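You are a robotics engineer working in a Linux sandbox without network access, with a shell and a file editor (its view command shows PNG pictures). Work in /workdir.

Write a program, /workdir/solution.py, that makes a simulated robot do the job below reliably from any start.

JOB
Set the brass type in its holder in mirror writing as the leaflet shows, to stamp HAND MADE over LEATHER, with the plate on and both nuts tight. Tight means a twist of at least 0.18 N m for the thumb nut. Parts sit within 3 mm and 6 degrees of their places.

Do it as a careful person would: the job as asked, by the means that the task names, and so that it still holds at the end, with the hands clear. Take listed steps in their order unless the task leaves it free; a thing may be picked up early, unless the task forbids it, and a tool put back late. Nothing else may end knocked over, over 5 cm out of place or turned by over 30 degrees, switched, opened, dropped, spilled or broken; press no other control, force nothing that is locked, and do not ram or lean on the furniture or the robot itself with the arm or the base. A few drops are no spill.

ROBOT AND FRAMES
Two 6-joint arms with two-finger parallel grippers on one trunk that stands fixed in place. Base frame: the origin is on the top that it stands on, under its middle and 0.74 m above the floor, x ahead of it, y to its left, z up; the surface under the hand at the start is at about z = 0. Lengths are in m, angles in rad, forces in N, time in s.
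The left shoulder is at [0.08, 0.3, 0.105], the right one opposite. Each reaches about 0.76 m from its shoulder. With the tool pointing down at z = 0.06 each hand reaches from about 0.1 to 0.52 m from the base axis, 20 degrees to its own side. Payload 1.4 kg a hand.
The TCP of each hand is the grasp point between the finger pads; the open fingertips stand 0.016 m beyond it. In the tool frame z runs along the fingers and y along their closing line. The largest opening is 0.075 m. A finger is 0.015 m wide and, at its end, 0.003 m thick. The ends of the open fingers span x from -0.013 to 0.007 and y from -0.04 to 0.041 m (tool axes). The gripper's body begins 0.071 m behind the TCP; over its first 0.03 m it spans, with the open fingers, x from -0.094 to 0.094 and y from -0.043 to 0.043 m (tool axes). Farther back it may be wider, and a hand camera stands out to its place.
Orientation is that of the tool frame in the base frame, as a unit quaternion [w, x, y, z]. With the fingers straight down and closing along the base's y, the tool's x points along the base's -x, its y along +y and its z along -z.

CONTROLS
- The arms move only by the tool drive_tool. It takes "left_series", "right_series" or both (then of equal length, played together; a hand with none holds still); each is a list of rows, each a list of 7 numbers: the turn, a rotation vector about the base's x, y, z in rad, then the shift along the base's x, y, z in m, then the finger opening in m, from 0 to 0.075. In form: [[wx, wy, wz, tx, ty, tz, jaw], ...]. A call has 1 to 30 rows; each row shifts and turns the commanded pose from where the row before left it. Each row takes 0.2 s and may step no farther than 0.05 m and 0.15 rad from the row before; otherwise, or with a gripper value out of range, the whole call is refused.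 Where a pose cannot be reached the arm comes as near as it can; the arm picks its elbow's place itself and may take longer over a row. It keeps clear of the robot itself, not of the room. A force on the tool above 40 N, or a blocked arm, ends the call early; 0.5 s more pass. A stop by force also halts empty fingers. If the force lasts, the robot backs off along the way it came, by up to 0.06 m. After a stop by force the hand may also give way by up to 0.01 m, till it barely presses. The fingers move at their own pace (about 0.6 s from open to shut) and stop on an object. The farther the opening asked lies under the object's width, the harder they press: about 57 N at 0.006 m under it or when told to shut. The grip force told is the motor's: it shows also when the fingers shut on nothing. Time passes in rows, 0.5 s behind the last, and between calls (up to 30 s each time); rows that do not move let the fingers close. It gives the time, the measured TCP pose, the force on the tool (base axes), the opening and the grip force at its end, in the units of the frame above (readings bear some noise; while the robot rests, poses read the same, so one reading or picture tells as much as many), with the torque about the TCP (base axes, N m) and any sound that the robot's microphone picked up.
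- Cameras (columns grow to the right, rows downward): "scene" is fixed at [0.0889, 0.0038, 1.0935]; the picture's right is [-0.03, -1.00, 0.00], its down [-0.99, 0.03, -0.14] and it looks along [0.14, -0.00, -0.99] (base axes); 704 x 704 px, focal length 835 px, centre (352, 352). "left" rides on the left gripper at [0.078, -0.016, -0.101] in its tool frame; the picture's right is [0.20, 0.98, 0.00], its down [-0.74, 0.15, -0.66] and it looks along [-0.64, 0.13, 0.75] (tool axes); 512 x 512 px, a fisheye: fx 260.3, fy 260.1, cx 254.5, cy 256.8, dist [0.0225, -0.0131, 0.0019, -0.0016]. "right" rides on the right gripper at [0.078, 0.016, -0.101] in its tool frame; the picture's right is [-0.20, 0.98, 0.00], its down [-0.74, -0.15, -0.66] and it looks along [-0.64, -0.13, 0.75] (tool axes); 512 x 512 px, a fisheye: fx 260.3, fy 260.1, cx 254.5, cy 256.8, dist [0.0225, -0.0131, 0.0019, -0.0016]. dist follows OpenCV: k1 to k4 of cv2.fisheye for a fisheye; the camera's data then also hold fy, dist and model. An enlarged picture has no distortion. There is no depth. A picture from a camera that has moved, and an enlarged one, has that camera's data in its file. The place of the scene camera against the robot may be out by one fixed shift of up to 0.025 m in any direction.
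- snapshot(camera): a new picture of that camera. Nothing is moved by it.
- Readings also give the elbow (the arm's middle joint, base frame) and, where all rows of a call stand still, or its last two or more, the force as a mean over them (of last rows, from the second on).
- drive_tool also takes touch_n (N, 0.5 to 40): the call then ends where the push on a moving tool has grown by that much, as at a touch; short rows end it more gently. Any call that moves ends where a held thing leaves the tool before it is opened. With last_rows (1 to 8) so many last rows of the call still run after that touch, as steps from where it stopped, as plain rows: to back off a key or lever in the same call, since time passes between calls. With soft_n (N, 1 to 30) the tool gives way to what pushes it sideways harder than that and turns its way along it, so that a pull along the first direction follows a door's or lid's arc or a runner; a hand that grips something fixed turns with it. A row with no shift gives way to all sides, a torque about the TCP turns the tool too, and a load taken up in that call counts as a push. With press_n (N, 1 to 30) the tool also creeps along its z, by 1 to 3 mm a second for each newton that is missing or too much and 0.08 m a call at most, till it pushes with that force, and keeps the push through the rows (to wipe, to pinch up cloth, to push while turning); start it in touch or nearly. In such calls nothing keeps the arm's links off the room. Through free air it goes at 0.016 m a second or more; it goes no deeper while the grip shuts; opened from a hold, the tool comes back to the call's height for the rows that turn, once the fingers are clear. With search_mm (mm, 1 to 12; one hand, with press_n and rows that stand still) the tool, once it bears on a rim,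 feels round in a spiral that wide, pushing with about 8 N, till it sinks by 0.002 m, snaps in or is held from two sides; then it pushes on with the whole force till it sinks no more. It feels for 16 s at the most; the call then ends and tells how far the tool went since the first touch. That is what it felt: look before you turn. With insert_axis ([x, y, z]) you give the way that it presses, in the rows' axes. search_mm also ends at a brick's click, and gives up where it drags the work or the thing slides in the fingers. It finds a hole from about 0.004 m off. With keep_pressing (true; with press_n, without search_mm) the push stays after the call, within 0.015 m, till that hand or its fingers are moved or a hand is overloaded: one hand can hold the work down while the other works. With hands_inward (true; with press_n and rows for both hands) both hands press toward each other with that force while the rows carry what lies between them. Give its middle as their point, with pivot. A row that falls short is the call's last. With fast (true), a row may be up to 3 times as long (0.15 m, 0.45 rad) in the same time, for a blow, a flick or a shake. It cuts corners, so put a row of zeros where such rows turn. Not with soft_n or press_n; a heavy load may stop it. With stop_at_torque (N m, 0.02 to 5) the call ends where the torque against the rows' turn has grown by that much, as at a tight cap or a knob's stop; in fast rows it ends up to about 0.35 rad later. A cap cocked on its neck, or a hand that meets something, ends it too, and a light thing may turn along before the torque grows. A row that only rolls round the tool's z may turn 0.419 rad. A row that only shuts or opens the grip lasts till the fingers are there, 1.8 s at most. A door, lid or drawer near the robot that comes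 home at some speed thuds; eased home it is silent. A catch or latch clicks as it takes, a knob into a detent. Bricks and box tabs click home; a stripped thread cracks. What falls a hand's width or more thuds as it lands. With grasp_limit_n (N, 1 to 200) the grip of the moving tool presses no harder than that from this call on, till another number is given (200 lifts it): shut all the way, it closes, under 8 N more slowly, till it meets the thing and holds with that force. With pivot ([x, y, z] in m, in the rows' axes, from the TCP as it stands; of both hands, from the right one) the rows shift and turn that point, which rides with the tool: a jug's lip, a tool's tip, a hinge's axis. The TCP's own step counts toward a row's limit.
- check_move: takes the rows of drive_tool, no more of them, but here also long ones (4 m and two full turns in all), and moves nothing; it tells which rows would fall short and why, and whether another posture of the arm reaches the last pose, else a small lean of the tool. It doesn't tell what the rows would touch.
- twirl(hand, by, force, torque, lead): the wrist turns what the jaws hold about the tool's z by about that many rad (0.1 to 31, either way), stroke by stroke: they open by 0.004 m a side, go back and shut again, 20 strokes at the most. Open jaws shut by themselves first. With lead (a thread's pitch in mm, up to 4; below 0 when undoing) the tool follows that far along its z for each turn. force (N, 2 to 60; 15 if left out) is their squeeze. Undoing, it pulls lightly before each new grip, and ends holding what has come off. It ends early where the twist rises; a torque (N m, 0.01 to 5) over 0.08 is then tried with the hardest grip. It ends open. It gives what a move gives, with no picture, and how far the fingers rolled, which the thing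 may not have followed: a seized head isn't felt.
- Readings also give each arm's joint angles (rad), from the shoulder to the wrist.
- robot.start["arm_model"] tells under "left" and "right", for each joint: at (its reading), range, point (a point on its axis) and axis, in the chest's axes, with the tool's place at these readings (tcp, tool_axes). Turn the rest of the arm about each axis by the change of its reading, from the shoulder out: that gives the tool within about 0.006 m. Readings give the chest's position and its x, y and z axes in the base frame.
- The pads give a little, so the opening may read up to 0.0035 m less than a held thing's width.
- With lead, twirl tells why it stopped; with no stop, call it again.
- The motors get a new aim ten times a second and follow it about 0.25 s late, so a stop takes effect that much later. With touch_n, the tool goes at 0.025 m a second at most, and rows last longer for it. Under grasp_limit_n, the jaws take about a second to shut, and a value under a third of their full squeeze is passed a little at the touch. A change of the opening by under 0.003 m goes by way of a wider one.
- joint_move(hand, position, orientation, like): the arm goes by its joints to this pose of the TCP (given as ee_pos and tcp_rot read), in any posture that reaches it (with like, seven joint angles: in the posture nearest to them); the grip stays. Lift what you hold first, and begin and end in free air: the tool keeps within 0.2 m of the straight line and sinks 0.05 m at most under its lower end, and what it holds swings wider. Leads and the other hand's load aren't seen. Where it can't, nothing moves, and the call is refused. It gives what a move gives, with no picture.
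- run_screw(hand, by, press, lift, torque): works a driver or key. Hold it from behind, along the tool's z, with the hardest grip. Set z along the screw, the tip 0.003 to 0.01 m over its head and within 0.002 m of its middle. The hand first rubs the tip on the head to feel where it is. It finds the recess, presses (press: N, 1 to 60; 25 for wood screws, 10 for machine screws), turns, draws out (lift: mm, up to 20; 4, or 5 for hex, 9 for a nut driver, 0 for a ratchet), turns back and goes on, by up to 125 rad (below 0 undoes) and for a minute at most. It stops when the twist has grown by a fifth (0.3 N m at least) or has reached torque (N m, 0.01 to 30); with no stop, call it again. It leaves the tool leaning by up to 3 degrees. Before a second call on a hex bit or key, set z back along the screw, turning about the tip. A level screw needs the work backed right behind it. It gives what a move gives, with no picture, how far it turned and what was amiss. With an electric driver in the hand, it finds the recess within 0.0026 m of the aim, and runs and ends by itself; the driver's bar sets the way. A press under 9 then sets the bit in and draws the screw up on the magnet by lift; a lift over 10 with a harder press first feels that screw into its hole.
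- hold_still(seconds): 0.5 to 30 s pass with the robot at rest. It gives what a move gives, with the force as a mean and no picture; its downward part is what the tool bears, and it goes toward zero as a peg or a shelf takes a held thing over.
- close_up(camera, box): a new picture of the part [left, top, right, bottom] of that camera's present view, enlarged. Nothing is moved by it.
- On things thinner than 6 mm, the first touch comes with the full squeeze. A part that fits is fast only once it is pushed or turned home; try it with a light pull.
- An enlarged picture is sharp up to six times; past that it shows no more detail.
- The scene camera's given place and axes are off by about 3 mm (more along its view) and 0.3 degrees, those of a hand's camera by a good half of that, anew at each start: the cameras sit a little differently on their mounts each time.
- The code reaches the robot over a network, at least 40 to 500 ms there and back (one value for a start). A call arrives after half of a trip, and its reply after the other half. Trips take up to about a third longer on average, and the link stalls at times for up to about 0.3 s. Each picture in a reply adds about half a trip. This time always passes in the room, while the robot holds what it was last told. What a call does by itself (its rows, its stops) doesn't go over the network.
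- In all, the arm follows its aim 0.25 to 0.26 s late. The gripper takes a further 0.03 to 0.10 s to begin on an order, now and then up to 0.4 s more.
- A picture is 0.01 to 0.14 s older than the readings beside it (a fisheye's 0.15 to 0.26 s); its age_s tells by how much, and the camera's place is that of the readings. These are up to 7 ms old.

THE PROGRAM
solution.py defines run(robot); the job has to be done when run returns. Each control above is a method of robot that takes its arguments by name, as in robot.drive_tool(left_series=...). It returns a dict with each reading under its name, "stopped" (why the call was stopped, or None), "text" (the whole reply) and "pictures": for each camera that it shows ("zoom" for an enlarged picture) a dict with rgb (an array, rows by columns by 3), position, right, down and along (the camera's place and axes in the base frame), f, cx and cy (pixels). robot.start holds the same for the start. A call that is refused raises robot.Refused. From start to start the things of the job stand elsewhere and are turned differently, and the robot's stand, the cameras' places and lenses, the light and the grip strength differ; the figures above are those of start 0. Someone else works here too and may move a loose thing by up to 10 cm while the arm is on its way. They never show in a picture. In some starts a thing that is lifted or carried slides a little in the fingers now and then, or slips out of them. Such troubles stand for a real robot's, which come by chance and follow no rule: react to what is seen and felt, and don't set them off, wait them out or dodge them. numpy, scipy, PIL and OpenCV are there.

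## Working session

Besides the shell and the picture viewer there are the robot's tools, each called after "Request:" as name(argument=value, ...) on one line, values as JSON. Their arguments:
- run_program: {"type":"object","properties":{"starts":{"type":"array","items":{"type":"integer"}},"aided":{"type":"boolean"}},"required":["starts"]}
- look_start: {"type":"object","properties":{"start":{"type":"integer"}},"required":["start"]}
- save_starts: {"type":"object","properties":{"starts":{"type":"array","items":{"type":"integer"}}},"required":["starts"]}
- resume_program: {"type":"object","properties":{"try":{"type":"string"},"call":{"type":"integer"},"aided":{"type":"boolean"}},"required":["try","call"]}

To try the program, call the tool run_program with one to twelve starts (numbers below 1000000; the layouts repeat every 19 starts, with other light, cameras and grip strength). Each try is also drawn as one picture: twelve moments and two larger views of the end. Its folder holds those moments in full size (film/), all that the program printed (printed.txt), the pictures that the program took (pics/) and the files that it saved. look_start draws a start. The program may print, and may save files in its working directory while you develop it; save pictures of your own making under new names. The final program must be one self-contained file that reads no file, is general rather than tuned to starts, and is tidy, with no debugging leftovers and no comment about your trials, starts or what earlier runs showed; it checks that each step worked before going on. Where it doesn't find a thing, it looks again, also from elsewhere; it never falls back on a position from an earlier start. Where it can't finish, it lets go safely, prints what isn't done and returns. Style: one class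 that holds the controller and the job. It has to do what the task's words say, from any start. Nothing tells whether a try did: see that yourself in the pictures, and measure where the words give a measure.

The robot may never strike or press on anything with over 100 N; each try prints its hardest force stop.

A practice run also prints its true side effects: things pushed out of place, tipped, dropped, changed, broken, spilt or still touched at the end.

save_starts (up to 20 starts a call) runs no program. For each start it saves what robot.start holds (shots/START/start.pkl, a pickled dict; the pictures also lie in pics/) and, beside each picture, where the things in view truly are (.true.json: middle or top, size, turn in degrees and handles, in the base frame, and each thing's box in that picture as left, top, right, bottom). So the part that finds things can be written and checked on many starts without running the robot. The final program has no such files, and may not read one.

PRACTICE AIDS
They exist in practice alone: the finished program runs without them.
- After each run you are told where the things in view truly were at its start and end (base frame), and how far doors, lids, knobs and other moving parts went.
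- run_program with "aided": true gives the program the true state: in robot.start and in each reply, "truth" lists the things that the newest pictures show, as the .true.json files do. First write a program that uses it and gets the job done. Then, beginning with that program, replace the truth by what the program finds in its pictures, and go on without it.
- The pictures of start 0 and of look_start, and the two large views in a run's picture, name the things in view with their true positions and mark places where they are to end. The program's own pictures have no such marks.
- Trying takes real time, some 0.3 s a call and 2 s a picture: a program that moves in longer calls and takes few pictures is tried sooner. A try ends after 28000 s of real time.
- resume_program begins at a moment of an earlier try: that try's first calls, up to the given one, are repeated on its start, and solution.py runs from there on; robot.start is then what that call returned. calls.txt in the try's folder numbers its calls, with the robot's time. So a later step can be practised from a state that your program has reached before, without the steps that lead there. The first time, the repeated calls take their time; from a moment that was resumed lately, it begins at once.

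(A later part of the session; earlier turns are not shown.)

```bash
cd /workdir && cat src/e_find.py
```

```text
# ---------------------------------------------------------------- finding the parts

AT_REST = ((0.003, 0.003, 0.001), (0.8, 0.8, 6))     # the doubt (m, degrees) about a part on a known floor
FROM_HAND = ((0.004, 0.004, 0.002), (1, 1, 6))
ASKEW = (0.006, 8)


def resting(corners, R, xy, floor):
    """The pose of a part with the turn R that stands on the floor."""
    return pose(R, (*xy[:2], floor - (corners @ R[2]).min()))


def headings(R, span, step):
    return [rz(a) @ R for a in np.radians(np.arange(0, span, step))]


def levelled(T):
    """The nearest pose with its z straight up."""
    return pose(swing(T[:3, 2], UP) @ T[:3, :3], T[:3, 3])


def beyond(T, half, points):
    """How far the points lie outside a rectangle round the pose T (below zero inside it)."""
    return (abs(apply(inv(T), points)[..., :2]) - half).max(-1)


def glyph_images(cell=0.0004, half=0.0068):
    n, images = round(2 * half / cell), {}
    for letter, outlines in OUTLINES.items():
        image = np.zeros((8 * n, 8 * n), np.float32)
        cv2.fillPoly(image, [np.round((o + half) / cell * 8).astype(np.int32) for o in outlines], 1.0)
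        images[letter] = cv2.GaussianBlur(cv2.resize(image, (n, n), interpolation=cv2.INTER_AREA), (0, 0), 0.8)
    return images


GLYPH_IMAGES = glyph_images()


def read_letter(view, T):
    """The letters that a piece's face may bear, as (likeness, letter, pose), the likeliest first."""
    found = []
    for quarter in range(4):
        turned = T @ pose(rz(quarter * np.pi / 2))
        face, _ = flatten(view, turned @ shift(z=PIECE_FACE), (-0.0078, -0.0078), (0.0079, 0.0079), 0.0004)
        found += [(float(cv2.matchTemplate(face[..., 0] + face[..., 1], glyph, cv2.TM_CCOEFF_NORMED).max()),
                   letter, turned) for letter, glyph in GLYPH_IMAGES.items()]
    return sorted(found, key=lambda f: -f[0])


def brassiness(image):
    """How much each colour is like brass, or like brass that glares (0 to 1)."""
    red, green, blue = np.moveaxis(image, -1, 0)
    yellow = np.clip(((red - blue) / (red + green + blue + 40) - 0.02) / 0.05, 0, 1) * (green > 0.6 * red)
    return np.maximum(yellow, np.clip((np.minimum(red, green) - 200) / 25, 0, 1))


def colours(view, points):
    return sample(view.smooth, pixels(view, points)[None])[0]


def brass_spots(view, z, masks):
    """The middles, at the height z, of the piece-sized patches of brass in the view's part of the table."""
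    cell = 0.002
    brass, shown = flatten(changed(view, smooth=brassiness(view.smooth)), shift(z=z), view.low, view.high, cell, masks)
    brass = brass * shown
    near, around = cv2.GaussianBlur(brass, (0, 0), 3), cv2.blur(brass, (41, 41))
    j, i = np.nonzero((near == cv2.dilate(near, np.ones((7, 7)))) & (near > 0.2) & (around < 0.45))
    return at_height(np.c_[i, j] * cell + view.low, z)[np.argsort(-near[j, i])]


def brass_match(view, T):
    """How much of a piece's outline is filled with brass, and how much of the strip round it."""
    inside = apply(T, box_corners(*[np.linspace(-h, h, 5) for h in (0.0065, 0.0065, 0.0105)]))
    around = apply(T, box_corners(*[np.linspace(-h, h, 7) for h in (0.0105, 0.0115, 0.015)]))
    around = around[~covered(view, placed(T, PIECES[None].solids, 0.001) + view.decoys, around)]
    shown = [points[in_sight(view, points)] for points in (inside, around)]
    return [float(brassiness(colours(view, points)).mean()) if len(points) else 0.0 for points in shown]


def fit_piece(view, T, prior, width):
    """Fits a piece near the pose T, with its letter if that can be read; its score tells how well."""
    fit = refine([view], PIECES[None], T, upright_spread(T, *prior), width)
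    fit.letter, bonus = None, 0.0
    if fit.pose[:3, 2] @ unit(view.pose[:3, 3] - T[:3, 3]) > 0.35 and fit.share > 0.4:
        likeness, letter, _ = (guesses := read_letter(view, fit.pose))[0]
        bonus = 0.2 if likeness > 0.72 else -0.15
        if bonus > 0:
            fit = best_of(refine([view], PIECES[letter], B, upright_spread(B, *prior), width / 2)
                          for other, same, B in guesses[:4] if same == letter and other > likeness - 0.05)
            fit.letter = letter
    inside, outside = brass_match(view, fit.pose)
    fit.score = fit.share * min(1, inside / 0.3) * min(1, fit.count / 80) + bonus + 0.3 * (inside - 1) - 0.6 * outside
    return fit


def fit_nut(view, T, prior, width):
    """Fits a nut near the pose T; its score tells how well, and how free of colour its upper half is."""
    fit = refine([view], NUT, T, upright_spread(T, *prior), width)
    upper = apply(fit.pose, at_height(ring(0.008), 0)) + 0.003 * UP
    colour = np.median(colours(view, upper), axis=0)
    tint = float(np.ptp(colour) / (colour.sum() + 40))
    faces = refine([view], NUT_FACES, fit.pose, spread(0.0003, 0.5), 0)        # glare drowns the outer rim
    share = max(fit.share, 0.5 * (fit.share + faces.share) if faces.count > 75 else 0)
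    fit.letter, fit.score = None, share * min(1, fit.count / 80) - 4 * max(0, tint - 0.09)
    return fit


def floor_under(slab, points):
    return np.where(beyond(slab, SLAB_HALF, points) < 0, SLAB_TOP, 0.0)


def unsupported(kind, T, slab, floor):
    """How far a part on this floor would reach into the slab, or have its middle beyond the slab's edge."""
    if floor:
        return beyond(slab, SLAB_HALF, T[:3, 3])
    return -beyond(slab, SLAB_HALF, apply(T, kind.corners)).min()


def part_at(view, kind, spot, slab, reach, prior):
    """The piece or nut at rest on the slab or the mat that shows near this spot."""
    cell = max(min(pixel_size(view, spot), 0.0007), 0.0004, reach / 40)
    best = Record(score=-1.0)
    for turns in kind.turns:
        for floor in (0.0, SLAB_TOP):
            poses = [resting(kind.corners, R, along_ray(view, spot, floor + 0.01), floor) for R in turns]
            if unsupported(kind, poses[0], slab, floor) < reach + 0.005:
                for _, T in search(view, kind.shape, poses, reach, cell, 2, 80):
                    fit = kind.fit(view, T, prior, 2 * cell)
                    fit.score -= np.interp(unsupported(kind, fit.pose, slab, floor), (0.002, 0.008), (0, 0.3))
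                    best = max(best, fit, key=lambda fit: fit.score)
        if best.score > 0.85 and best.letter:
            break
    return best


def part_askew(view, kind, spot, reach):
    """The piece or nut that shows near this spot at any height, tipped any way about a level axis."""
    best = Record(score=-1.0)
    for z in (0.014, 0.028, 0.042, 0.056):
        middle = along_ray(view, spot, z)
        if in_sight(view, middle + box_corners(*[(-0.007, 0.007)] * 3)).any():
            for _, T in search(view, kind.shape, [pose(R, middle) for R in kind.tumbles], reach, 0.0009, 8, 70):
                best = max(best, kind.fit(view, T, ASKEW, 0.0018), key=lambda fit: fit.score)
    return best


def nut_spots(view, z):
    """The places at the height z in the view's part of the table that show a nut's outline, as (score, place)."""
    found, bare, size = [], changed(view, blockers=[]), view.high - view.low
    counts = np.ceil(size / 0.09).astype(int)
    for middle in at_height((np.argwhere(np.ones(counts)) + 0.5) / counts * size + view.low, z):
        for turns in NUT_KIND.turns:
            poses = [pose(R, middle) for R in turns]
            found += search(bare, NUT, poses, 0.05, max(0.0007, pixel_size(view, middle)), 2, 70, alone=0.011)
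    return [(score, T[:3, 3]) for score, T in found if score > 0.1 and in_sight(view, T[None, :3, 3] + 0.005 * UP)[0]]


def part_for(kind, fit, askew=False):
    return Record(kind=kind, pose=fit.pose, letter=fit.letter, askew=askew, seen_close=False)


def outlines_of(parts, grow):
    return [s for part in parts for s in placed(part.pose, part.kind.shape.solids, grow)]


def rival_of(view, kind, fit, slab):
    """The other kind of small part, and its fit in the same place."""
    other = NUT_KIND if kind is PIECE_KIND else PIECE_KIND
    return other, part_at(view, other, fit.pose[:3, 3], slab, 0.01, AT_REST)


def small_parts(views, slab):
    """The pieces and nuts that the views show at rest on the slab or the mat."""
    parts = []

    def add(view, kind, spot, reach):
        if not covered(view, outlines_of(parts, 0.003), spot[None])[0]:
            fit = part_at(view, kind, spot, slab, reach, AT_REST)
            if fit.score > kind.least_score and not fit.letter:
                kind, fit = max((kind, fit), rival_of(view, kind, fit, slab), key=lambda found: found[1].score)
            if fit.score > kind.least_score + 0.1 and all(apart(fit.pose, p.pose) > 0.015 for p in parts):
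                parts.append(part_for(kind, fit))

    for view in views:
        for spot in brass_spots(view, 0.02, view.blockers):
            add(view, PIECE_KIND, spot, 0.014)
    spots = [(score, spot, view) for view in views for score, spot in nut_spots(view, 0.012)]
    for score, spot, view in sorted(spots, key=lambda s: -s[0])[:40]:
        add(view, NUT_KIND, spot, 0.005)
    return parts


def stray_part(view, kind, known):
    """A part of this kind, other than the known ones, that the view shows askew or on top of something; or None."""
    masks = view.decoys + outlines_of(known, 0.002)
    if kind is PIECE_KIND:
        spots = brass_spots(view, 0.0, masks)
    else:
        spots = [spot for _, spot in sorted(nut_spots(view, 0.022) + nut_spots(view, 0.042), key=lambda s: -s[0])]
    for spot in [spot for spot in spots if not covered(view, masks, spot[None])[0]][:3]:
        fit = part_askew(view, kind, spot, 0.014)
        note("askew", kind.name, spot.round(3), "%.2f" % fit.score)
        if fit.score > kind.least_score + 0.05 and distance(masks, fit.pose[None, :3, 3])[0] > 0.002:
            return part_for(kind, fit, askew=True)
    return None


def find_slab(view):
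    """The slab, as high or low as it seems to the camera."""
    poses = [pose(rz(np.radians(a)), (0.33, 0, SLAB_TOP + dz)) for dz in (0, -0.015, 0.015) for a in range(-110, -69)]
    return best_of(refine([view], SLAB, T, spread(0.015, (0.1, 0.1, 2)), 0.006)
                   for _, T in search(view, SLAB, poses, 0.25, 0.004))


def find_leaflet(view, slab):
    poses = [slab @ pose(rz(np.radians(a)), (0, 0.18, -SLAB_TOP)) for a in range(-15, 16)]
    return best_of(refine([view], LEAFLET, T, spread((0.02, 0.02, 0.001), (0.5, 0.2, 2)), 0.005)
                   for _, T in search(view, LEAFLET, poses, 0.15, 0.004))


def bedded(view, slab, T):
    """The holder that shows at T, as it comes to rest on the slab, the mat or both."""
    bottom = box_corners(np.linspace(-0.14, 0.14, 57), np.linspace(-0.033, 0.033, 9), (0,))
    for _ in range(2):
        T = levelled(T)
        points = apply(T, bottom)
        plane = linprog([0, 0, 1], -at_height((points - T[:3, 3])[:, :2], 1), -floor_under(slab, points),
                        bounds=(None, None)).x
        T = pose(swing(UP, unit(np.r_[-plane[:2], 1])) @ T[:3, :3], along_ray(view, T[:3, 3], plane[2] + HOLDER_THICKNESS))
    return T


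def find_long_part(view, tiles, shape, slab, span, rest=shift(z=0.027)):
    """The fits of the holder or the plate that lie about as high and as tilted as the pose rest."""
    fits = []
    poses = [pose(R, (*slab[:2, 3], rest[2, 3])) for R in headings(rest[:3, :3], 180, 1.5)]
    for _, T in search(changed(view, blockers=[]), shape, poses, 0.36, 0.003, 8, masks=view.blockers):
        coarse = refine([view], shape, T, spread((0.01, 0.01, 0.008), (3, 4, 2)), 0.004)
        near = [tile for tile in tiles if in_view(tile, pixels(tile, apply(coarse.pose, shape.points))).mean() > 0.15]
        for R in headings(np.eye(3), span, 180) if near and coarse.share > 0.3 else ():
            B = coarse.pose @ pose(R)
            fits.append(refine(near, shape, B, spread((0.01, 0.01, 0.005), (3, 4, 2)), 0.0015))
            fits[-1].views = near
    return [fit for fit in fits if fit.count > 0.2 * len(shape.points)]


def still_there(views, shape, T):
    fit = refine(views, shape, T, spread(0.003, 0.7), 0.002)
    return fit.share > 0.75 and fit.count > 0.2 * len(shape.points) and apart(fit.pose, T) < 0.005


def find_near(view, shape, T, metres, degrees, tries):
    """A large part that is about that far from the pose T."""
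    guesses = np.r_[np.zeros((1, 4)), np.random.default_rng(0).normal(size=(tries, 4))]
    poses = [shift(z=metres * g[0]) @ T @ pose(turn(np.radians(degrees) * g[1:])) for g in guesses]
    cell = max(pixel_size(view, T[:3, 3]), metres / 8)
    return best_of(refine([view], shape, B, spread(metres, degrees), 2.5 * cell, T)
                   for _, B in search(view, shape, poses, 3 * metres, cell, 2 + tries // 40))


def find_plate(view, tiles, slab):
    """The plate, on its bars or wherever else it has come to lie; or None."""
    for rest in (shift(z=0.027), shift(z=0.045), pose(rx(0.4), 0.028 * UP), pose(rx(-0.4), 0.028 * UP)):
        fit = best_of(fit for fit in find_long_part(view, tiles, PLATE, slab, 180, rest) if blueness(view, fit.pose) > 0.12)
        note("plate", round(fit.share, 2), fit.share and fit.pose[:3, 3].round(3))
        if fit.share > 0.6:
            plate = part_for(PLATE_KIND, changed(fit, letter=None), angle(fit.pose[:3, 2], UP) > 0.04)
            plate.on_bars = not plate.askew and apart(fit.pose, slab @ shift(y=0.075, z=0.015)) < 0.025
            if plate.on_bars:
                plate.pose = levelled(pose(fit.pose[:3, :3], along_ray(view, fit.pose[:3, 3], PLATE_ON_BARS)))
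            return plate
    return None


def blueness(view, T):
    """How blue the plate's middle bar is, if it has the pose T."""
    red, green, blue = colours(view, apply(T, box_corners(np.linspace(-0.1, 0.1, 15), (0,), (0,)))).T
    return float(np.median((blue - red) / (red + green + blue + 40)))


def fit_plate(view, T, prior, width):
    fit = refine([view], PLATE, T, upright_spread(T, *prior), width)
    fit.letter, fit.score = None, fit.share
    return fit
```

```bash
cd /workdir && cat src/c_vision.py src/d_arm.py; cat dev/notes.py dev/full.py dev/smoke.py; ls tools dev
```

```text
# ---------------------------------------------------------------- fitting models to pictures

def view_of(picture):
    """A picture with its camera; the camera's pose is the one that was read until it is corrected."""
    u, _, vt = np.linalg.svd(np.c_[picture["right"], picture["down"], picture["along"]])
    rgb, read = np.asarray(picture["rgb"]), pose(u @ vt, picture["position"])
    return Record(rgb=rgb, smooth=cv2.GaussianBlur(rgb.astype(np.float32), (0, 0), 0.7), size=np.array(rgb.shape[1::-1]),
                  read=read, pose=read, blockers=[], decoys=[], dist=picture.get("dist"),
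                  focal=np.array([picture["f"], picture.get("fy", picture["f"])]),
                  centre=np.array([picture["cx"], picture["cy"]]) - 0.5)


def pixels(view, points):
    points = (points - view.pose[:3, 3]) @ view.pose[:3, :3]
    xy, z = points[..., :2], points[..., 2:]
    if view.dist is None:
        return view.centre + view.focal * xy / np.maximum(z, 1e-3)
    r = np.linalg.norm(xy, axis=-1, keepdims=True) + 1e-12
    t = np.arctan2(r, z)
    return view.centre + view.focal * xy / r * t * np.polyval([*view.dist[::-1], 1], np.minimum(t, 1.3) ** 2)


def in_view(view, uv, border=4):
    return ((uv > border) & (uv < view.size - border)).all(-1)


def in_sight(view, points, border=4):
    return in_view(view, pixels(view, points), border) & ~hidden(view.blockers, points, view.pose[:3, 3])


def covered(view, solids, points):
    """Which points are in line with one of the solids, before or behind it."""
    return hidden(solids, 2 * points - view.pose[:3, 3], view.pose[:3, 3])


def pixel_size(view, point):
    """The width of a pixel at this point, in metres."""
    return (point - view.pose[:3, 3]) @ view.pose[:3, 2] / view.focal[0]


def along_ray(view, point, z):
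    """Where the ray through the point has the height z."""
    eye = view.pose[:3, 3]
    return eye + (point - eye) * (z - eye[2]) / (point[2] - eye[2])


def in_frame(view, T):
    """The view with the world moved by T."""
    return changed(view, pose=T @ view.pose, blockers=placed(T, view.blockers))


def sample(image, uv):
    uv = uv.astype(np.float32)
    return cv2.remap(image, uv[..., 0], uv[..., 1], cv2.INTER_LINEAR, borderMode=cv2.BORDER_REPLICATE)


def flatten(view, plane, low, high, cell, masks=()):
    """The picture laid out on a plane's x (columns) and y (rows), and which cells it shows past these solids."""
    x, y = np.meshgrid(np.arange(low[0], high[0], cell), np.arange(low[1], high[1], cell))
    points = apply(plane, np.dstack([x, y, 0 * x]))
    uv, masked = pixels(view, points), hidden(masks, points.reshape(-1, 3), view.pose[:3, 3]).reshape(x.shape)
    blur = 0.4 * cell / max(pixel_size(view, apply(plane, [x.mean(), y.mean(), 0])), cell / 20)
    image = cv2.GaussianBlur(view.smooth, (0, 0), blur) if blur > 0.6 else view.smooth
    return sample(image, uv), in_view(view, uv, 1) & ~masked


def seen_edges(view, shape, T):
    """The model's edge points in sight, their directions, and how exactly each can be placed."""
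    eye, bulge = apply(inv(T), view.pose[:3, 3]), shape.bulge
    across = unit(np.cross(shape.along, eye - shape.points))
    outward = (across * unit(bulge)).sum(1, keepdims=True)
    outline = abs(outward) > 0.7
    exact = (abs(outward[:, 0]) > 0.9) | ~bulge.any(1)      # beside a face seen edge-on, metal mirrors what is behind
    radius = np.linalg.norm(bulge, axis=1, keepdims=True)
    points = shape.points + outline * (radius * np.sign(outward) * across - bulge) + shape.aside * across
    seen = ~hidden(shape.cores, points, eye) & (abs((unit(eye - points) * shape.along).sum(1)) < 0.97)
    seen &= ~shape.drawn | (unit(eye - points)[:, 2] > 0.2)
    for k, shaft in enumerate(shape.shafts):
        sunk = shape.shaft_of == k
        p = points[sunk]
        seen[sunk] = distance([shaft], p + (eye - p) * p[:, 2:] / (p[:, 2:] - eye[2])) < -0.0003
    seen[seen] = in_sight(view, apply(T, points[seen]))
    return points[seen], shape.along[seen], np.where(exact[seen], 1.0, 0.1)


def edge_maps(image, shown):
    """For eight directions, how clearly an edge runs that way at each cell (0 to 1)."""
    root = np.sqrt(image + 10)
    gx, gy = (cv2.Sobel(root, cv2.CV_32F, *d) / 4 for d in ((1, 0), (0, 1)))
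    xx, xy, yy = (gx * gx).sum(2), (gx * gy).sum(2), (gy * gy).sum(2)
    shown = cv2.erode(shown.astype(np.uint8), np.ones((3, 3)))
    maps = []
    for a in np.arange(8) * np.pi / 8:
        lead = np.maximum(math.cos(2 * a) * (yy - xx) - 2 * math.sin(2 * a) * xy, 0)
        maps.append(cv2.GaussianBlur(shown * (lead / (xx + yy + 0.12)) ** 2, (0, 0), 0.8))
    return np.array(maps, np.float32)


def search(view, shape, poses, reach, cell, keep=4, most=120, alone=0.0, masks=()):
    """Slides each pose by up to reach, level with the first; gives the best few as (score, pose).

    With alone, a place scores by how much better it fits than those that far from it.
    """
    level, eye = shift(z=poses[0][2, 3]), view.pose[:3, 3]

    def drop(p):
        return (p + (eye - p) * (p[:, 2:] - level[2, 3]) / np.minimum(p[:, 2:] - eye[2], -0.01))[:, :2]

    drawn = []
    for T in poses:
        points, along, _ = seen_edges(view, shape, T)
        if len(points) >= 12:
            pick = np.linspace(0, len(points) - 1, min(most, len(points))).astype(int)
            p = drop(apply(T, points[pick]))
            d = drop(apply(T, points[pick] + 1e-4 * along[pick])) - p
            drawn.append((T, p, np.round(np.arctan2(d[:, 1], d[:, 0]) * 8 / np.pi).astype(int) % 8))
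    if not drawn:
        return []
    n = int(reach / cell)
    spots = np.vstack([p for _, p, _ in drawn])
    low, high = spots.min(0) - n * cell, spots.max(0) + (n + 2) * cell
    if (high - low).max() > 1500 * cell:
        return []
    maps, found = edge_maps(*flatten(view, level, low, high, cell, masks)), []
    for T, p, directions in drawn:
        scores = np.zeros((2 * n + 1, 2 * n + 1), np.float32)
        for direction, (i, j) in zip(directions, np.round((p - low) / cell).astype(int)):
            scores += maps[direction, j - n:j + n + 1, i - n:i + n + 1]
        stretch = (eye[2] - T[2, 3]) / (eye[2] - level[2, 3]) * cell
        if alone:
            m = round(alone / cell)
            wide = np.pad(cv2.dilate(scores, np.ones((3, 3))), m, "edge")
            scores -= np.max([wide[j:j + 2 * n + 1, i:i + 2 * n + 1]
                              for i, j in np.round(ring(m, 24, (m, m))).astype(int)], axis=0)
        _, score, _, (i, j) = cv2.minMaxLoc(scores)
        found.append((score / len(p), shift((i - n) * stretch, (j - n) * stretch) @ T))
    best, some = [], shape.points[::9]
    for score, T in sorted(found, key=lambda f: -f[0]):
        if len(best) < keep and all(abs(apply(T, some) - apply(B, some)).max() > 5 * cell for _, B in best):
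            best.append((score, T))
    return best


def measure_edges(view, T, points, along, exact, width):
    """For each point: how far off the nearest edge lies (m), how clear and exact it is, and how a twist moves it."""
    if not len(points):
        return np.zeros(0), np.zeros(0), np.zeros(0), np.zeros((0, 6))
    uv = pixels(view, apply(T, points))
    slope = np.stack([pixels(view, apply(T, points + 1e-6 * e)) - uv for e in np.eye(3)], 2) * 1e6
    tangent = unit(np.einsum("nij,nj->ni", slope, along))
    normal = tangent[:, ::-1] * [-1, 1]
    pull = np.einsum("ni,nij->nj", normal, slope)
    size = pixel_size(view, apply(T, points.mean(0)))
    sigma = max(width / size, 1.0)
    step = max(0.5, sigma / 5)
    s = np.arange(-14, 15) * step
    line = uv[:, None] + s[:, None] * normal[:, None]
    profile = sum(sample(view.smooth, line + k * step * tangent[:, None]) for k in (-3, -1, 1, 3)) / 4
    rise = np.linalg.norm(profile[:, 2:] - profile[:, :-2], axis=2)
    strength = rise[:, 1:-1] / np.sqrt(profile[:, 2:-2].max(2) + 10)
    peak = (rise[:, 1:-1] >= rise[:, :-2]) & (rise[:, 1:-1] > rise[:, 2:])
    clear = peak * strength ** 2 / (strength ** 2 + 0.5 ** 2)
    k, n = (clear * np.exp(-0.5 * (s[2:-2] / sigma) ** 2)).argmax(1), np.arange(len(uv))
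    a, b, c = rise[n, k], rise[n, k + 1], rise[n, k + 2]
    offset = s[k + 2] + step * np.clip(0.5 * (a - c) / np.minimum(a - 2 * b + c, -1e-6), -1, 1)
    return offset * size, clear[n, k], exact, np.c_[pull, np.cross(points, pull)] * size


def refine(views, shape, T, prior, width, expected=None):
    """Draws the model on to the edges in the views, from up to about width away.

    prior is the covariance of the pose round expected. Gives the pose, its covariance
    and the share of the model's edges that were found.
    """
    expected = T if expected is None else expected
    fine = max(0.00018, min(pixel_size(v, T[:3, 3]) for v in views))
    widths, stiffness = np.geomspace(max(width, fine), fine, 5), np.linalg.inv(prior)
    for w in [widths[0], *widths, fine]:
        offset, clear, exact, J = map(np.concatenate,
                                      zip(*(measure_edges(v, T, *seen_edges(v, shape, T), w) for v in views)))
        if len(offset) < 12:
            return Record(pose=T, cov=prior, share=0.0, count=0)
        x, away = np.zeros(6), twist_of(inv(T) @ expected)
        for _ in range(4):
            trust = clear * (exact if w < 0.0005 else 1) / (1 + ((offset - J @ x) / (0.7 * w)) ** 2) ** 2 / w ** 2
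            information = J.T @ (J * trust[:, None]) + stiffness
            x = np.linalg.solve(information, J.T @ (trust * offset) + stiffness @ away)
        T = T @ twist(x)
    found = (abs(offset - J @ x) < 1.2 * fine + 0.0003 * (1 - exact)) * np.minimum(clear / 0.3, 1)
    return Record(pose=T, cov=np.linalg.inv(information), share=float(found.mean()), count=len(offset))


def best_of(fits):
    return max(fits, key=lambda fit: fit.share, default=Record(share=0.0))


def upright_spread(T, metres, degrees):
    """A covariance given along the world's axes, for a part with the pose T."""
    A = adjoint(pose(T[:3, :3].T))
    return A @ spread(metres, degrees) @ A.T


def sighted_spread(view, T, across, along, degrees):
    """A covariance given across and along the line of sight, for a part with the pose T."""
    A = adjoint(pose(T[:3, :3].T @ swing(UP, unit(view.pose[:3, 3] - T[:3, 3]))))
    return A @ spread((across, across, along), degrees) @ A.T
# ---------------------------------------------------------------- the arms
# Joint angles are zero with the upper arm upright, the forearm level and the fingers down.

SIDE = {"left": 1, "right": -1}
LINKS = np.array([(0.06, 0.3, 0.064), (0.02, 0, 0.041), (0, 0, 0.264), (0.245, 0, 0.06), (0, 0, -0.074), (0, 0, 0)])
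JOINT_TURNS = (rz, ry, ry, ry, rx, rz)
WRIST_TO_TCP = np.array([-0.0441, 0, -0.1663])
LOWEST = np.array([-2.58, -1.536, -1.536, -3.107, -1.536, -2.059])
HIGHEST = np.array([2.58, 2.059, 1.483, -0.035, 1.536, 2.059])
EASY_REACH = np.maximum(LOWEST + 0.1, (-9, -9, -0.9, -9, -9, -9)), HIGHEST - 0.1
# How far the true arm may be from its readings: joint zeros, sag, its base, its camera's mount.
JOINT_ERROR, SAG, BASE_ERROR, MOUNT_ERROR = slice(0, 6), slice(6, 9), slice(9, 15), slice(15, 21)
ERROR_SPREAD = np.r_[[0.035] * 6, [0.02] * 3, [0.018] * 3, [0.02] * 3, [0.0015] * 3, [0.004] * 3]


def joint_frames(side, q):
    """The places of the six joints, and the tool's pose."""
    R, p, places = np.eye(3), np.zeros(3), []
    for link, joint_turn, a in zip(LINKS * [1, side, 1], JOINT_TURNS, q):
        p = p + R @ link
        R = R @ joint_turn(a)
        places.append(p)
    return np.array(places), pose(R @ DOWN, p + R @ WRIST_TO_TCP)


def joint_angles(side, T):
    """The joint angles for a pose of the tool; beyond its reach, those of the stretched arm."""
    M = T[:3, :3] @ DOWN
    x, y, z = T[:3, 3] - M @ WRIST_TO_TCP - (0.06, 0.3 * side, 0.105)
    heading = math.atan2(y, x)
    N = rz(-heading) @ M
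    pitch = math.atan2(N[0, 2], N[2, 2])
    r, z = math.hypot(x, y) - 0.02 + 0.074 * math.sin(pitch), z + 0.074 * math.cos(pitch)
    upper, fore = 0.264, math.hypot(0.245, 0.06)
    bend = math.acos(min(1, max(-1, (r * r + z * z - upper ** 2 - fore ** 2) / (2 * upper * fore))))
    shoulder = math.atan2(r, z) - math.atan2(fore * math.sin(bend), upper + fore * math.cos(bend))
    elbow = bend - math.atan2(0.245, 0.06)
    return np.array([heading, shoulder, elbow, pitch - shoulder - elbow, math.asin(-N[1, 2]),
                     math.atan2(N[1, 0], N[1, 1])])


def joint_error(q, error):
    """How far the joints truly are from their readings q."""
    pitch = q[1] + q[2] + q[3]
    hand = -0.15 * math.sin(pitch)
    forearm = 0.245 * math.cos(q[1] + q[2]) + 0.06 * math.sin(q[1] + q[2]) + hand
    levers = np.array([0.264 * math.sin(q[1]) + forearm - 0.35, forearm - 0.2, hand])
    return error[JOINT_ERROR] + np.r_[0, error[SAG] * levers, 0, 0]


def true_tool(arm, q, error=None):
    error = arm.error if error is None else error
    return twist(error[BASE_ERROR]) @ joint_frames(arm.side, q + joint_error(q, error))[1]


def true_camera(arm, q, error=None):
    error = arm.error if error is None else error
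    return true_tool(arm, q, error) @ arm.mount @ twist(error[MOUNT_ERROR])


def readings_for(arm, T):
    """The joint readings at which the tool truly has the pose T."""
    q = joint_angles(arm.side, arm.from_world @ T)
    return q - joint_error(q, arm.error)


def leeway(q):
    """How far the arm is from its nearest limit, in rad."""
    return min((q - LOWEST).min(), (HIGHEST - q).min(), q[2] + 1.0)


def slopes(function, x):
    """A function's value and its derivatives."""
    value = function(x)
    return value, np.transpose([function(x + 1e-6 * e) - value for e in np.eye(len(x))]) * 1e6


def sighting_error(arm, q, mark, seen, x):
    """The twist between a landmark as seen and as the arm's and the landmark's errors x have it."""
    return twist_of(inv(seen) @ inv(true_camera(arm, q, x[:-6])) @ mark.pose @ twist(x[-6:]))


def solve_arm(arm, marks, sightings):
    """Sets the arm's errors from sightings of landmarks; tells which of the sightings agree with them."""
    n = len(ERROR_SPREAD)
    prior = block_diag(np.diag(ERROR_SPREAD ** -2.0), *[np.linalg.inv(m.cov) for m in marks])
    x = np.r_[arm.error, np.zeros(6 * len(marks))]
    for tolerance in (1e6, 1e4, 300, 60, 20, 20):
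        information, pull, agree = prior.copy(), -prior @ x, []
        for q, k, fit in sightings:
            slots = np.r_[:n, n + 6 * k:n + 6 * k + 6]
            error, J = slopes(lambda y: sighting_error(arm, q, marks[k], fit.pose, y), x[slots])
            A = adjoint(inv(fit.pose) @ inv(arm.mount))
            weight = np.linalg.inv(16 * fit.cov + A @ spread(0.0005, 0.15) @ A.T)
            agree.append(error @ weight @ error < 40)
            weight /= 1 + error @ weight @ error / tolerance
            information[np.ix_(slots, slots)] += J.T @ weight @ J
            pull[slots] -= J.T @ weight @ error
        x += np.linalg.solve(information, pull)
    arm.error, arm.from_world = x[:n], inv(twist(x[BASE_ERROR]))
    return agree


# ---- dev only
cv2.setNumThreads(1)
import time, os, pickle, traceback
MMDEG=np.array([1e3]*3+[180/np.pi]*3)
DEV=Record(t=0,n=0,t0=time.time(),robot=None,keep=set(),truth=None)
np.set_printoptions(suppress=True,linewidth=200)
def note(*a):
    with open('log.txt','a') as f: print('%d %.0f/%.0f/%.0f'%(DEV.n,DEV.t,time.time()-DEV.t0,time.process_time()),*a,file=f)
def tool_note(T): return 'pitch %.0f side %.0f head %.0f'%(np.degrees(math.atan2(-T[2,0],-T[2,2])),np.degrees(math.asin(T[2,1])),np.degrees(math.atan2(T[1,0],T[0,0])))
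def shot(name,view,items):
    im=cv2.resize(np.ascontiguousarray(view.rgb[:,:,::-1]),None,fx=1.5,fy=1.5,interpolation=cv2.INTER_CUBIC)
    for (shape,T),col in zip(items,itertools.cycle([(0,0,255),(0,255,0)])):
        P=seen_edges(view,shape,T)[0]
        for p in (pixels(view,apply(T,P))+.5)*1.5-.5 if len(P) else (): cv2.circle(im,tuple(np.round(p*8).astype(int)),9,col,-1,cv2.LINE_AA,3)
    cv2.imwrite('s%04d_%s.jpg'%(DEV.n,name),im,[1,85])
    if name in DEV.keep or name.endswith('bad'): pickle.dump(({k:v for k,v in vars(view).items() if k!='smooth'},[T for _,T in items]),open('v%04d_%s.pkl'%(DEV.n,name),'wb'))
class Spy:
    def __init__(s,r): s.r=r; s.start=r.start; s.Refused=r.Refused
    def __getattr__(s,k):
        def f(**kw):
            r=getattr(s.r,k)(**kw); DEV.n+=1; DEV.t=r.get('time_s',DEV.t); DEV.last=r
            with open('raw.pkl','ab') as fh: pickle.dump((DEV.n,k,kw,{a:b for a,b in r.items() if a not in('pictures','truth')}),fh)
            return r
        return f
def run(robot):
    if 'BLOB' in globals():
        job=TypeSetter.__new__(TypeSetter); job.robot=Spy(robot); job.arms=[Record(held=None),Record(held=None)]; job.random=np.random.default_rng(0); job.doubted=[]; job.shunned=[]; job.last_trouble=None; restore(job,BLOB)
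    else: job=TypeSetter(Spy(robot))
    try: main(job)
    except Exception: note(traceback.format_exc()); print('CRASH',traceback.format_exc()[-600:])
def main(job):
    if 'BLOB' in globals(): job.swing_aside=lambda:None; job.survey=lambda:job.__dict__.pop('survey')
    job.run()
def said(r): return ' | '.join(l for l in r['text'].split('\n') if not l.startswith(('left_','right_','time_s','chest')))[:500]
KINDS={k.name:k for k in (PIECE_KIND,NUT_KIND,PLATE_KIND)}
def pack(p): return p and {**{k:v for k,v in vars(p).items() if k!='view'},'kind':p.kind.name}
def unpack(d): return d and Record(**{'askew':False,'seen_close':False,**d,'kind':KINDS[d['kind']]})
def dump(job):
    d={k:v for k,v in vars(job).items() if k not in('robot','arms','parts','plate','random','swing_aside','survey')}
    d.update(parts=[pack(p) for p in job.parts],plate=pack(job.plate),arms=[{**vars(a),'held':None,'lens':changed(a.lens,rgb=None,smooth=None)} for a in job.arms],n=DEV.n)
    pickle.dump(d,open('state%04d.pkl'%DEV.n,'wb'))
def restore(job,blob):
    import base64
    d=pickle.loads(base64.b64decode(blob)); DEV.n=d.pop('n')
    for a,x in zip(job.arms,d.pop('arms')): vars(a).update(x)
    vars(job).update(d); job.parts=[unpack(p) for p in d['parts']]; job.plate=unpack(d['plate'])
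_step=TypeSetter.step
def step(self): dump(self); _step(self)
TypeSetter.step=step
DEV.keep={'held','rel','nut','plate','sweep','blocked'}
PATIENCE=12
_att=TypeSetter.attempt
def attempt(s,*a):
    if time.time()-DEV.t0>4800: raise RuntimeError('wall clock')
    return _att(s,*a)
TypeSetter.attempt=attempt
DEV.keep={'held','rel','nut','plate','sweep','blocked'}
PATIENCE=12
_att=TypeSetter.attempt
def attempt(s,*a):
    if time.time()-DEV.t0>480: raise RuntimeError('wall clock')
    return _att(s,*a)
TypeSetter.attempt=attempt
dev:
collect.py
few.py
fric.py
full.py
notes.py
nuts.py
pieces.py
smoke.py
srch.py
state.py
x.py

tools:
build.sh
ease.py
ed.py
jobat.py
lg.sh
lib.py
mon.sh
mont.py
p1.py
p2.py
p3.py
p3.sh
raw.py
state.py
u.py
```

```bash
cd /workdir && ls -t /tmp/bash_jobs.*/ | head -20; d=$(ls -dt /tmp/bash_jobs.*/* | sed -n 9p); ls $d; grep -l "corners_for" -r /tmp/*.py /tmp/bash_jobs.*/ 2>/dev/null | head; cat tools/p2.py; cat tools/jobat.py; cat tools/ease.py; cat tools/lib.py; cat tools/p3.py
```

```text
fc8f214e6e9c
base_dev.py
dev
e1.py
e2.py
e3.py
kin.py
pics
runs
shots
solution.py
src
start0
tools
trk.py
truth_all.txt
import sys; sys.path.insert(0,'/workdir/tools')
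from lib import *
def load_job(s):
    L=pickle.load(open(scenes()[s],'rb')); job=TypeSetter(Record(start=L['start'])); job.take_readings(L['park']); Y=Record(**pickle.load(open(f'/tmp/lay{s}.pkl','rb')))
    job.slab,job.leaflet,job.holder=Y.slab,Y.leaflet,Y.holder; job.plate=Record(kind=PLATE_KIND,pose=Y.plate,letter=None,on_bars=True,askew=False)
    job.parts=[Record(kind=PIECE_KIND if k=='piece' else NUT_KIND,pose=T,letter=l,askew=False) for k,T,l in Y.parts]
    for a in job.arms: a.parked=a.calibrated=True; a.aim=a.q
    if s==3:
        for a in job.arms: a.error[BASE_ERROR]=(-.01,.01,0,0,0,0); a.from_world=shift(.01,-.01)
    job.parts=[p for p in job.parts if not (s==9 and p.kind is PIECE_KIND and not p.letter and abs(p.pose[1,3])>.45)]
    need=list(POCKETS.values())+list('KFB')
    for p in job.parts:
        if p.letter in need: need.remove(p.letter)
    for p in job.parts: p.true=p.letter or ((need or ['K']).pop(0) if p.kind is PIECE_KIND else None)
    return job,need
if __name__=='__main__':
  for s in map(int,sys.argv[1:]):
    job,need=load_job(s); out=[]; t0=time.time(); worst=0
    for n in range(70):
        if not job.undone(): break
        t1=time.time(); w=job.wanted()
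        if not w:
            if len(job.filled)<17: out.append('unseen:'+''.join(l for p,l in POCKETS.items() if p not in job.filled)); job.filled=set(POCKETS); continue
            out.append('unseen nut'); break
        plan=job.plan(w)
        if plan is None:
            out.append('NOPLAN'+str([(p.letter or p.kind.name,p.pose[:3,3].round(3).tolist(),round(np.degrees(angle(p.pose[:3,2],UP)))) for p in w]))
            if len(job.filled)<17: job.filled=set(POCKETS); job.parts=[p for p in job.parts if all(p is not x for x in w)]; continue
            if not job.plate_on: job.plate_on=True; continue
            break
        arm,part=plan.arm,plan.part
        for a in job.arms: a.parked=a is not arm; a.q=job.parking(a)
        arm.held=Record(part=part,pose=inv(plan.grip.pose),width=plan.grip.width)
        tg=job.target_for(arm,1+(part.kind is PIECE_KIND and part.letter is None)); worst=max(worst,time.time()-t1)
        if tg is None: out.append('NOTARGET'); break
        name='!'*(plan.grip.plain is not plan.grip)+(part.letter or {'piece':'?','plate':'P','nut':'o'}[part.kind.name])
        if tg.seat is None:
            part.pose=tg.stage.pose; arm.q=readings_for(arm,shift(z=HOVER)@tg.pose@plan.grip.pose); out.append(f'{name}{arm.name[0]}>{plan.moves}')
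            if part.pose[2,2]>.9: part.letter=part.true
        else:
            arm.q=readings_for(arm,shift(z=HOVER)@job.holder@tg.seat@plan.grip.pose); out.append(f'{name}{arm.name[0]}')
            if part.kind is PLATE_KIND: job.plate_on=True
            else:
                job.parts=[p for p in job.parts if p is not part]
                if part.kind is NUT_KIND: job.nuts_on[tg.place]=True
                else: job.filled.add(tg.place)
        arm.held=None
    print(s,len(out),'%.0fs worst %.0f'%(time.time()-t0,worst),' '.join(out),flush=True)
exec(open('/workdir/tools/lib.py').read())
exec(open('/workdir/dev/notes.py').read().split('KINDS=')[1].join(['KINDS=','']).split('_step=')[0])
import base64
DEV=Record()
def job_at(f):
    job=TypeSetter.__new__(TypeSetter); job.arms=[Record(held=None),Record(held=None)]; job.random=np.random.default_rng(0); job.doubted=[]; job.shunned=[]; restore(job,base64.b64encode(open(f,'rb').read())); return job
import re,sys,glob,numpy as np
for d in sorted(glob.glob('/workdir/runs/%s_start*'%sys.argv[1])):
    L=open(d+'/log.txt').read().split('\n'); out=[];cur=None;n=0;first=0
    for l in L:
        p=l.split(' ',2)
        if len(p)<3: continue
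        t=p[2]
        if t.startswith('take'): who=t.split()[1:3]
        if t.startswith('seat ('): cur=[p[0],who[0],who[1][0],t[5:].replace('pitch','p').replace('side','s').replace('head','h')]; out.append(cur)
        if t.startswith('over') and cur and 'miss' not in t: cur.append('o'+re.sub(r'\s+',' ',t[5:]).replace('[ ','['))
        if t.startswith('eased') and cur: cur.append('e'+re.sub(r'\s+',' ',t[6:]).replace('[ ','['))
    out=[c for c in out if len(c)>4]
    one=[c for c in out if len(c)==6]
    z=np.array([[float(v) for v in c[5][2:-1].split()] for c in one]); o=np.array([[float(v) for v in c[4][2:c[4].index(']')].split()] for c in one])
    print('==',d[-11:],len(out),'first time',len(one),'z end',np.percentile(z[:,2],[10,50,90,100]).round(1),'over z',np.percentile(o[:,2],[0,50,100]),'xy sd',o[:,:2].std(0).round(1))
    for c in out:
        if len(c)>6: print('  ',' '.join(c)[:420])
import os; os.environ['OMP_NUM_THREADS']='1'; os.environ['OPENBLAS_NUM_THREADS']='1'
import glob, sys, pickle, json, time
sys.path.insert(0,'/workdir/tools')
from mont import mont
from u import load
_src=''.join(open(_f).read() for _f in ['/workdir/src/head.py']+sorted(glob.glob('/workdir/src/[a-z]_*.py')))
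_f='/tmp/cat_src.py'; open(_f,'w').write(_src); exec(compile(_src,_f,'exec'))
def quatR(q): return Rotation.from_quat([q[1],q[2],q[3],q[0]]).as_matrix()
def draw(view,shape,T,size=400,pad=1.3,im=None,col=(0,255,0)):
    P,_,_=seen_edges(view,shape,T); P=P if len(P) else shape.points; uv=pixels(view,apply(T,P)); ok=in_view(view,uv)
    if ok.any(): uv=uv[ok]
    c=(uv.min(0)+uv.max(0))/2; h=max((uv.max(0)-uv.min(0)).max()/2*pad,10); s=size/(2*h)
    M=np.array([[s,0,size/2-s*c[0]],[0,s,size/2-s*c[1]]]); im=cv2.warpAffine(np.ascontiguousarray(view.rgb[:,:,::-1]),M,(size,size),flags=cv2.INTER_CUBIC)
    im=(255*(im/255.)**0.75).astype(np.uint8)
    for p in uv@M[:,:2].T+M[:,2]: cv2.circle(im,tuple(np.round(p*8).astype(int)),7,(0,0,255),-1,cv2.LINE_AA,3)
    return im
def label(im,t): cv2.putText(im,str(t),(3,im.shape[0]-6),0,.45,(0,255,255),1); return im
def closed(o,z): return at_height(np.r_[o,o[:1]],z)

np.set_printoptions(precision=4,suppress=True,linewidth=170)
def scenes(): return dict(sorted({int(f.split('start')[1].split('/')[0]):f for f in glob.glob('/workdir/runs/00[78]_start*/log.pkl')}.items()))
MMDEG=np.array([1e3]*3+[180/np.pi]*3); VERB=[0]
def note(*a):
    if VERB[0]: print(*a,flush=True)
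def shot(*a): pass
def tool_note(T): return 'pitch %.0f side %.0f head %.0f'%(np.degrees(math.atan2(-T[2,0],-T[2,2])),np.degrees(math.asin(T[2,1])),np.degrees(math.atan2(T[1,0],T[0,0])))
def loadv(f):
    d,Ts=pickle.load(open(f,'rb')); v=Record(**d); v.smooth=cv2.GaussianBlur(v.rgb.astype(np.float32),(0,0),0.7); return v,Ts
def crop(v,p,half,size,items=(),gamma=.55):
    """camera-fixed crop round world point p; half in m"""
    c=pixels(v,np.array([p]))[0]; s=size/(2*half/pixel_size(v,p)); M=np.array([[s,0,size/2-s*c[0]],[0,s,size/2-s*c[1]]])
    im=cv2.warpAffine(np.ascontiguousarray(v.rgb[:,:,::-1]),M,(size,size),flags=cv2.INTER_CUBIC); im=(255*(im/255.)**gamma).astype(np.uint8)
    for (shape,T),col in zip(items,[(0,0,255),(0,255,0)]*9):
        P,_,ex=seen_edges(v,shape,T)
        for q,e in zip(pixels(v,apply(T,P))@M[:,:2].T+M[:,2],ex): cv2.circle(im,tuple(np.round(q*8).astype(int)),8,col if e==1 else (255,255,0),-1,cv2.LINE_AA,3)
    return im
exec(open('/workdir/tools/lib.py').read())
exec(open('/workdir/tools/p1.py').read().split('from lib import *')[1].split('for s,fn')[0])
_pf=part_for
def part_for(kind,fit,askew=False): p=_pf(kind,fit,askew); p.score=getattr(fit,'score',0); return p
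ims=[]
for s,fn in scenes().items():
    if str(s) not in sys.argv[2:]: continue
    L=pickle.load(open(fn,'rb')); job=TypeSetter(Fake(L)); job.take_readings(L['park'])
    for a in job.arms: a.parked=a.calibrated=True
    T=[]; job.sweep=lambda v:T.extend(v); t0=time.time()
    job.survey()
    pickle.dump(dict(slab=job.slab,leaflet=job.leaflet,holder=job.holder,plate=job.plate.pose,parts=[(p.kind.name,p.pose,p.letter) for p in job.parts]),open(f'/tmp/lay{s}.pkl','wb'))
    print(s,job.lacking(PIECE_KIND),job.lacking(NUT_KIND),"".join(sorted(p.letter or "?" for p in job.parts if p.kind is PIECE_KIND)),[(p.kind.name[0],round(p.score,2)) for p in job.parts if not p.letter],round(time.time()-t0),flush=True)
    def best(x): return min(T,key=lambda v:np.linalg.norm((v.low+v.high)/2-x[:2]))
    for p in job.parts:
        if not p.letter and p.score<.85: ims.append(label(crop(best(p.pose[:3,3]),p.pose[:3,3],.022,150,[(p.kind.shape,p.pose)],.8),'%d %s %.2f'%(s,p.kind.name,p.score)))
    for t in {tuple(t['centre']):t for t in L['start']['truth'][1:]+L['snap']['truth'][1:]}.values():
        c=np.array(t['centre'])
        if min(np.linalg.norm(p.pose[:2,3]-c[:2]) for p in job.parts)>.03: ims.append(label(crop(best(c),c,.035,150,[],.8),'%d MISS'%s))
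pickle.dump(ims,open('/tmp/ims%s.pkl'%sys.argv[1],'wb'))
```

```bash
cd /workdir && for s in 19 20 21 22 24 26 32 34; do tail -1 runs/026_start$s/log.txt | cut -c1-120; done; tail -1 runs/025_start*/log.txt | cut -c1-100; grep -c snapshot runs/026_start21/calls.txt; grep -c close_up runs/026_start21/calls.txt; grep -c drive_tool runs/026_start21/calls.txt; grep -h " slip " runs/02[2-6]*/log.txt | cut -c1-200 | head -50; du -sh runs; df -h /workdir | tail -1
```

```text
504 1123/1933/302 survey [] [('nut', [0.215, -0.376, 0.005]), ('B', [0.339, -0.408, 0.024]), ('piece', [0.406, -0.276, 0
520 950/1845/283 survey [] [('nut', [0.039, -0.134, 0.005]), ('B', [0.281, -0.273, 0.025]), ('F', [0.28, -0.176, 0.025])
823 2094/3239/458 travel right 33 least 0.055 0
564 1334/2244/426 survey [] [('B', [0.243, -0.481, 0.024]), ('R', [0.315, -0.361, 0.024]), ('F', [0.242, -0.385, 0.024])
711 1919/3024/555 TROUBLE no part that is needed is found within reach
633 1580/2646/590 survey [] [('B', [0.339, -0.329, 0.024]), ('piece', [0.412, -0.197, 0.021]), ('F', [0.339, -0.233, 0.0

769 1615/2603/240 travel left 31 least 0.039 0

31
257
537
151 333/542 slip right joints allow a turn about the tool's z of: [4.014, -0.175] [ 0.456 -0.331  0.083]
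231 513/848 slip right joints allow a turn about the tool's z of: [1.571, -2.618] | stopped in row 14 (right hand): the held thing left the tool; the commanded pose is now the measured one [ 0.441 -0.
360 802/1351 slip right joints allow a turn about the tool's z of: [2.618, -1.571] [ 0.476 -0.32   0.108]
449 906/1506/161 slip left joints allow a turn about the tool's z of: [3.316, -1.047] | stopped in row 15 (left hand): the held thing left the tool; the commanded pose is now the measured one [0.238 0
115 280/528/59 slip right joints allow a turn about the tool's z of: [2.269, -2.094] | stopped in row 9 (right hand): the held thing left the tool; the commanded pose is now the measured one [ 0.289 -
159 379/679/89 slip left joints allow a turn about the tool's z of: [3.316, -1.047] [0.252 0.186 0.085]
237 562/950/124 slip right joints allow a turn about the tool's z of: [2.618, -1.571] | stopped in row 11 (right hand): the held thing left the tool; the commanded pose is now the measured one [ 0.294
436 1054/1643/260 slip left joints allow a turn about the tool's z of: [0.175, -4.014] | stopped in row 16 (left hand): the held thing left the tool; the commanded pose is now the measured one [0.3   
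114 285/522/59 slip right joints allow a turn about the tool's z of: [2.269, -2.094] [ 0.275 -0.347  0.086]
199 472/782/90 slip right joints allow a turn about the tool's z of: [4.014, -0.175] | stopped in row 5 (right hand): the held thing left the tool; the commanded pose is now the measured one [ 0.441 -
324 771/1198/137 slip right joints allow a turn about the tool's z of: [3.142, -1.047] | stopped in row 8 (right hand): the held thing left the tool; the commanded pose is now the measured one [ 0.296
356 859/1333/170 slip right joints allow a turn about the tool's z of: [1.396, -2.967] [ 0.27  -0.389  0.075]
406 991/1504/205 slip left joints allow a turn about the tool's z of: [3.665, -0.698] | heard: thud | stopped in row 26 (left hand): the held thing left the tool; the commanded pose is now the measure
93 238/499/89 slip left joints allow a turn about the tool's z of: [2.967, -1.047] [ 0.353 -0.048  0.084]
113 284/577/112 slip left joints allow a turn about the tool's z of: [3.491, -0.873] [0.269 0.294 0.087]
226 505/908/151 slip left joints allow a turn about the tool's z of: [0.349, -3.665] [0.439 0.147 0.083]
477 1078/1830/360 slip left joints allow a turn about the tool's z of: [0.524, -3.665] | stopped in row 27 (left hand): the held thing left the tool; the commanded pose is now the measured one [0.287 
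3.6G	runs
/dev/vda        252G  6.0G   76G   8% /
```

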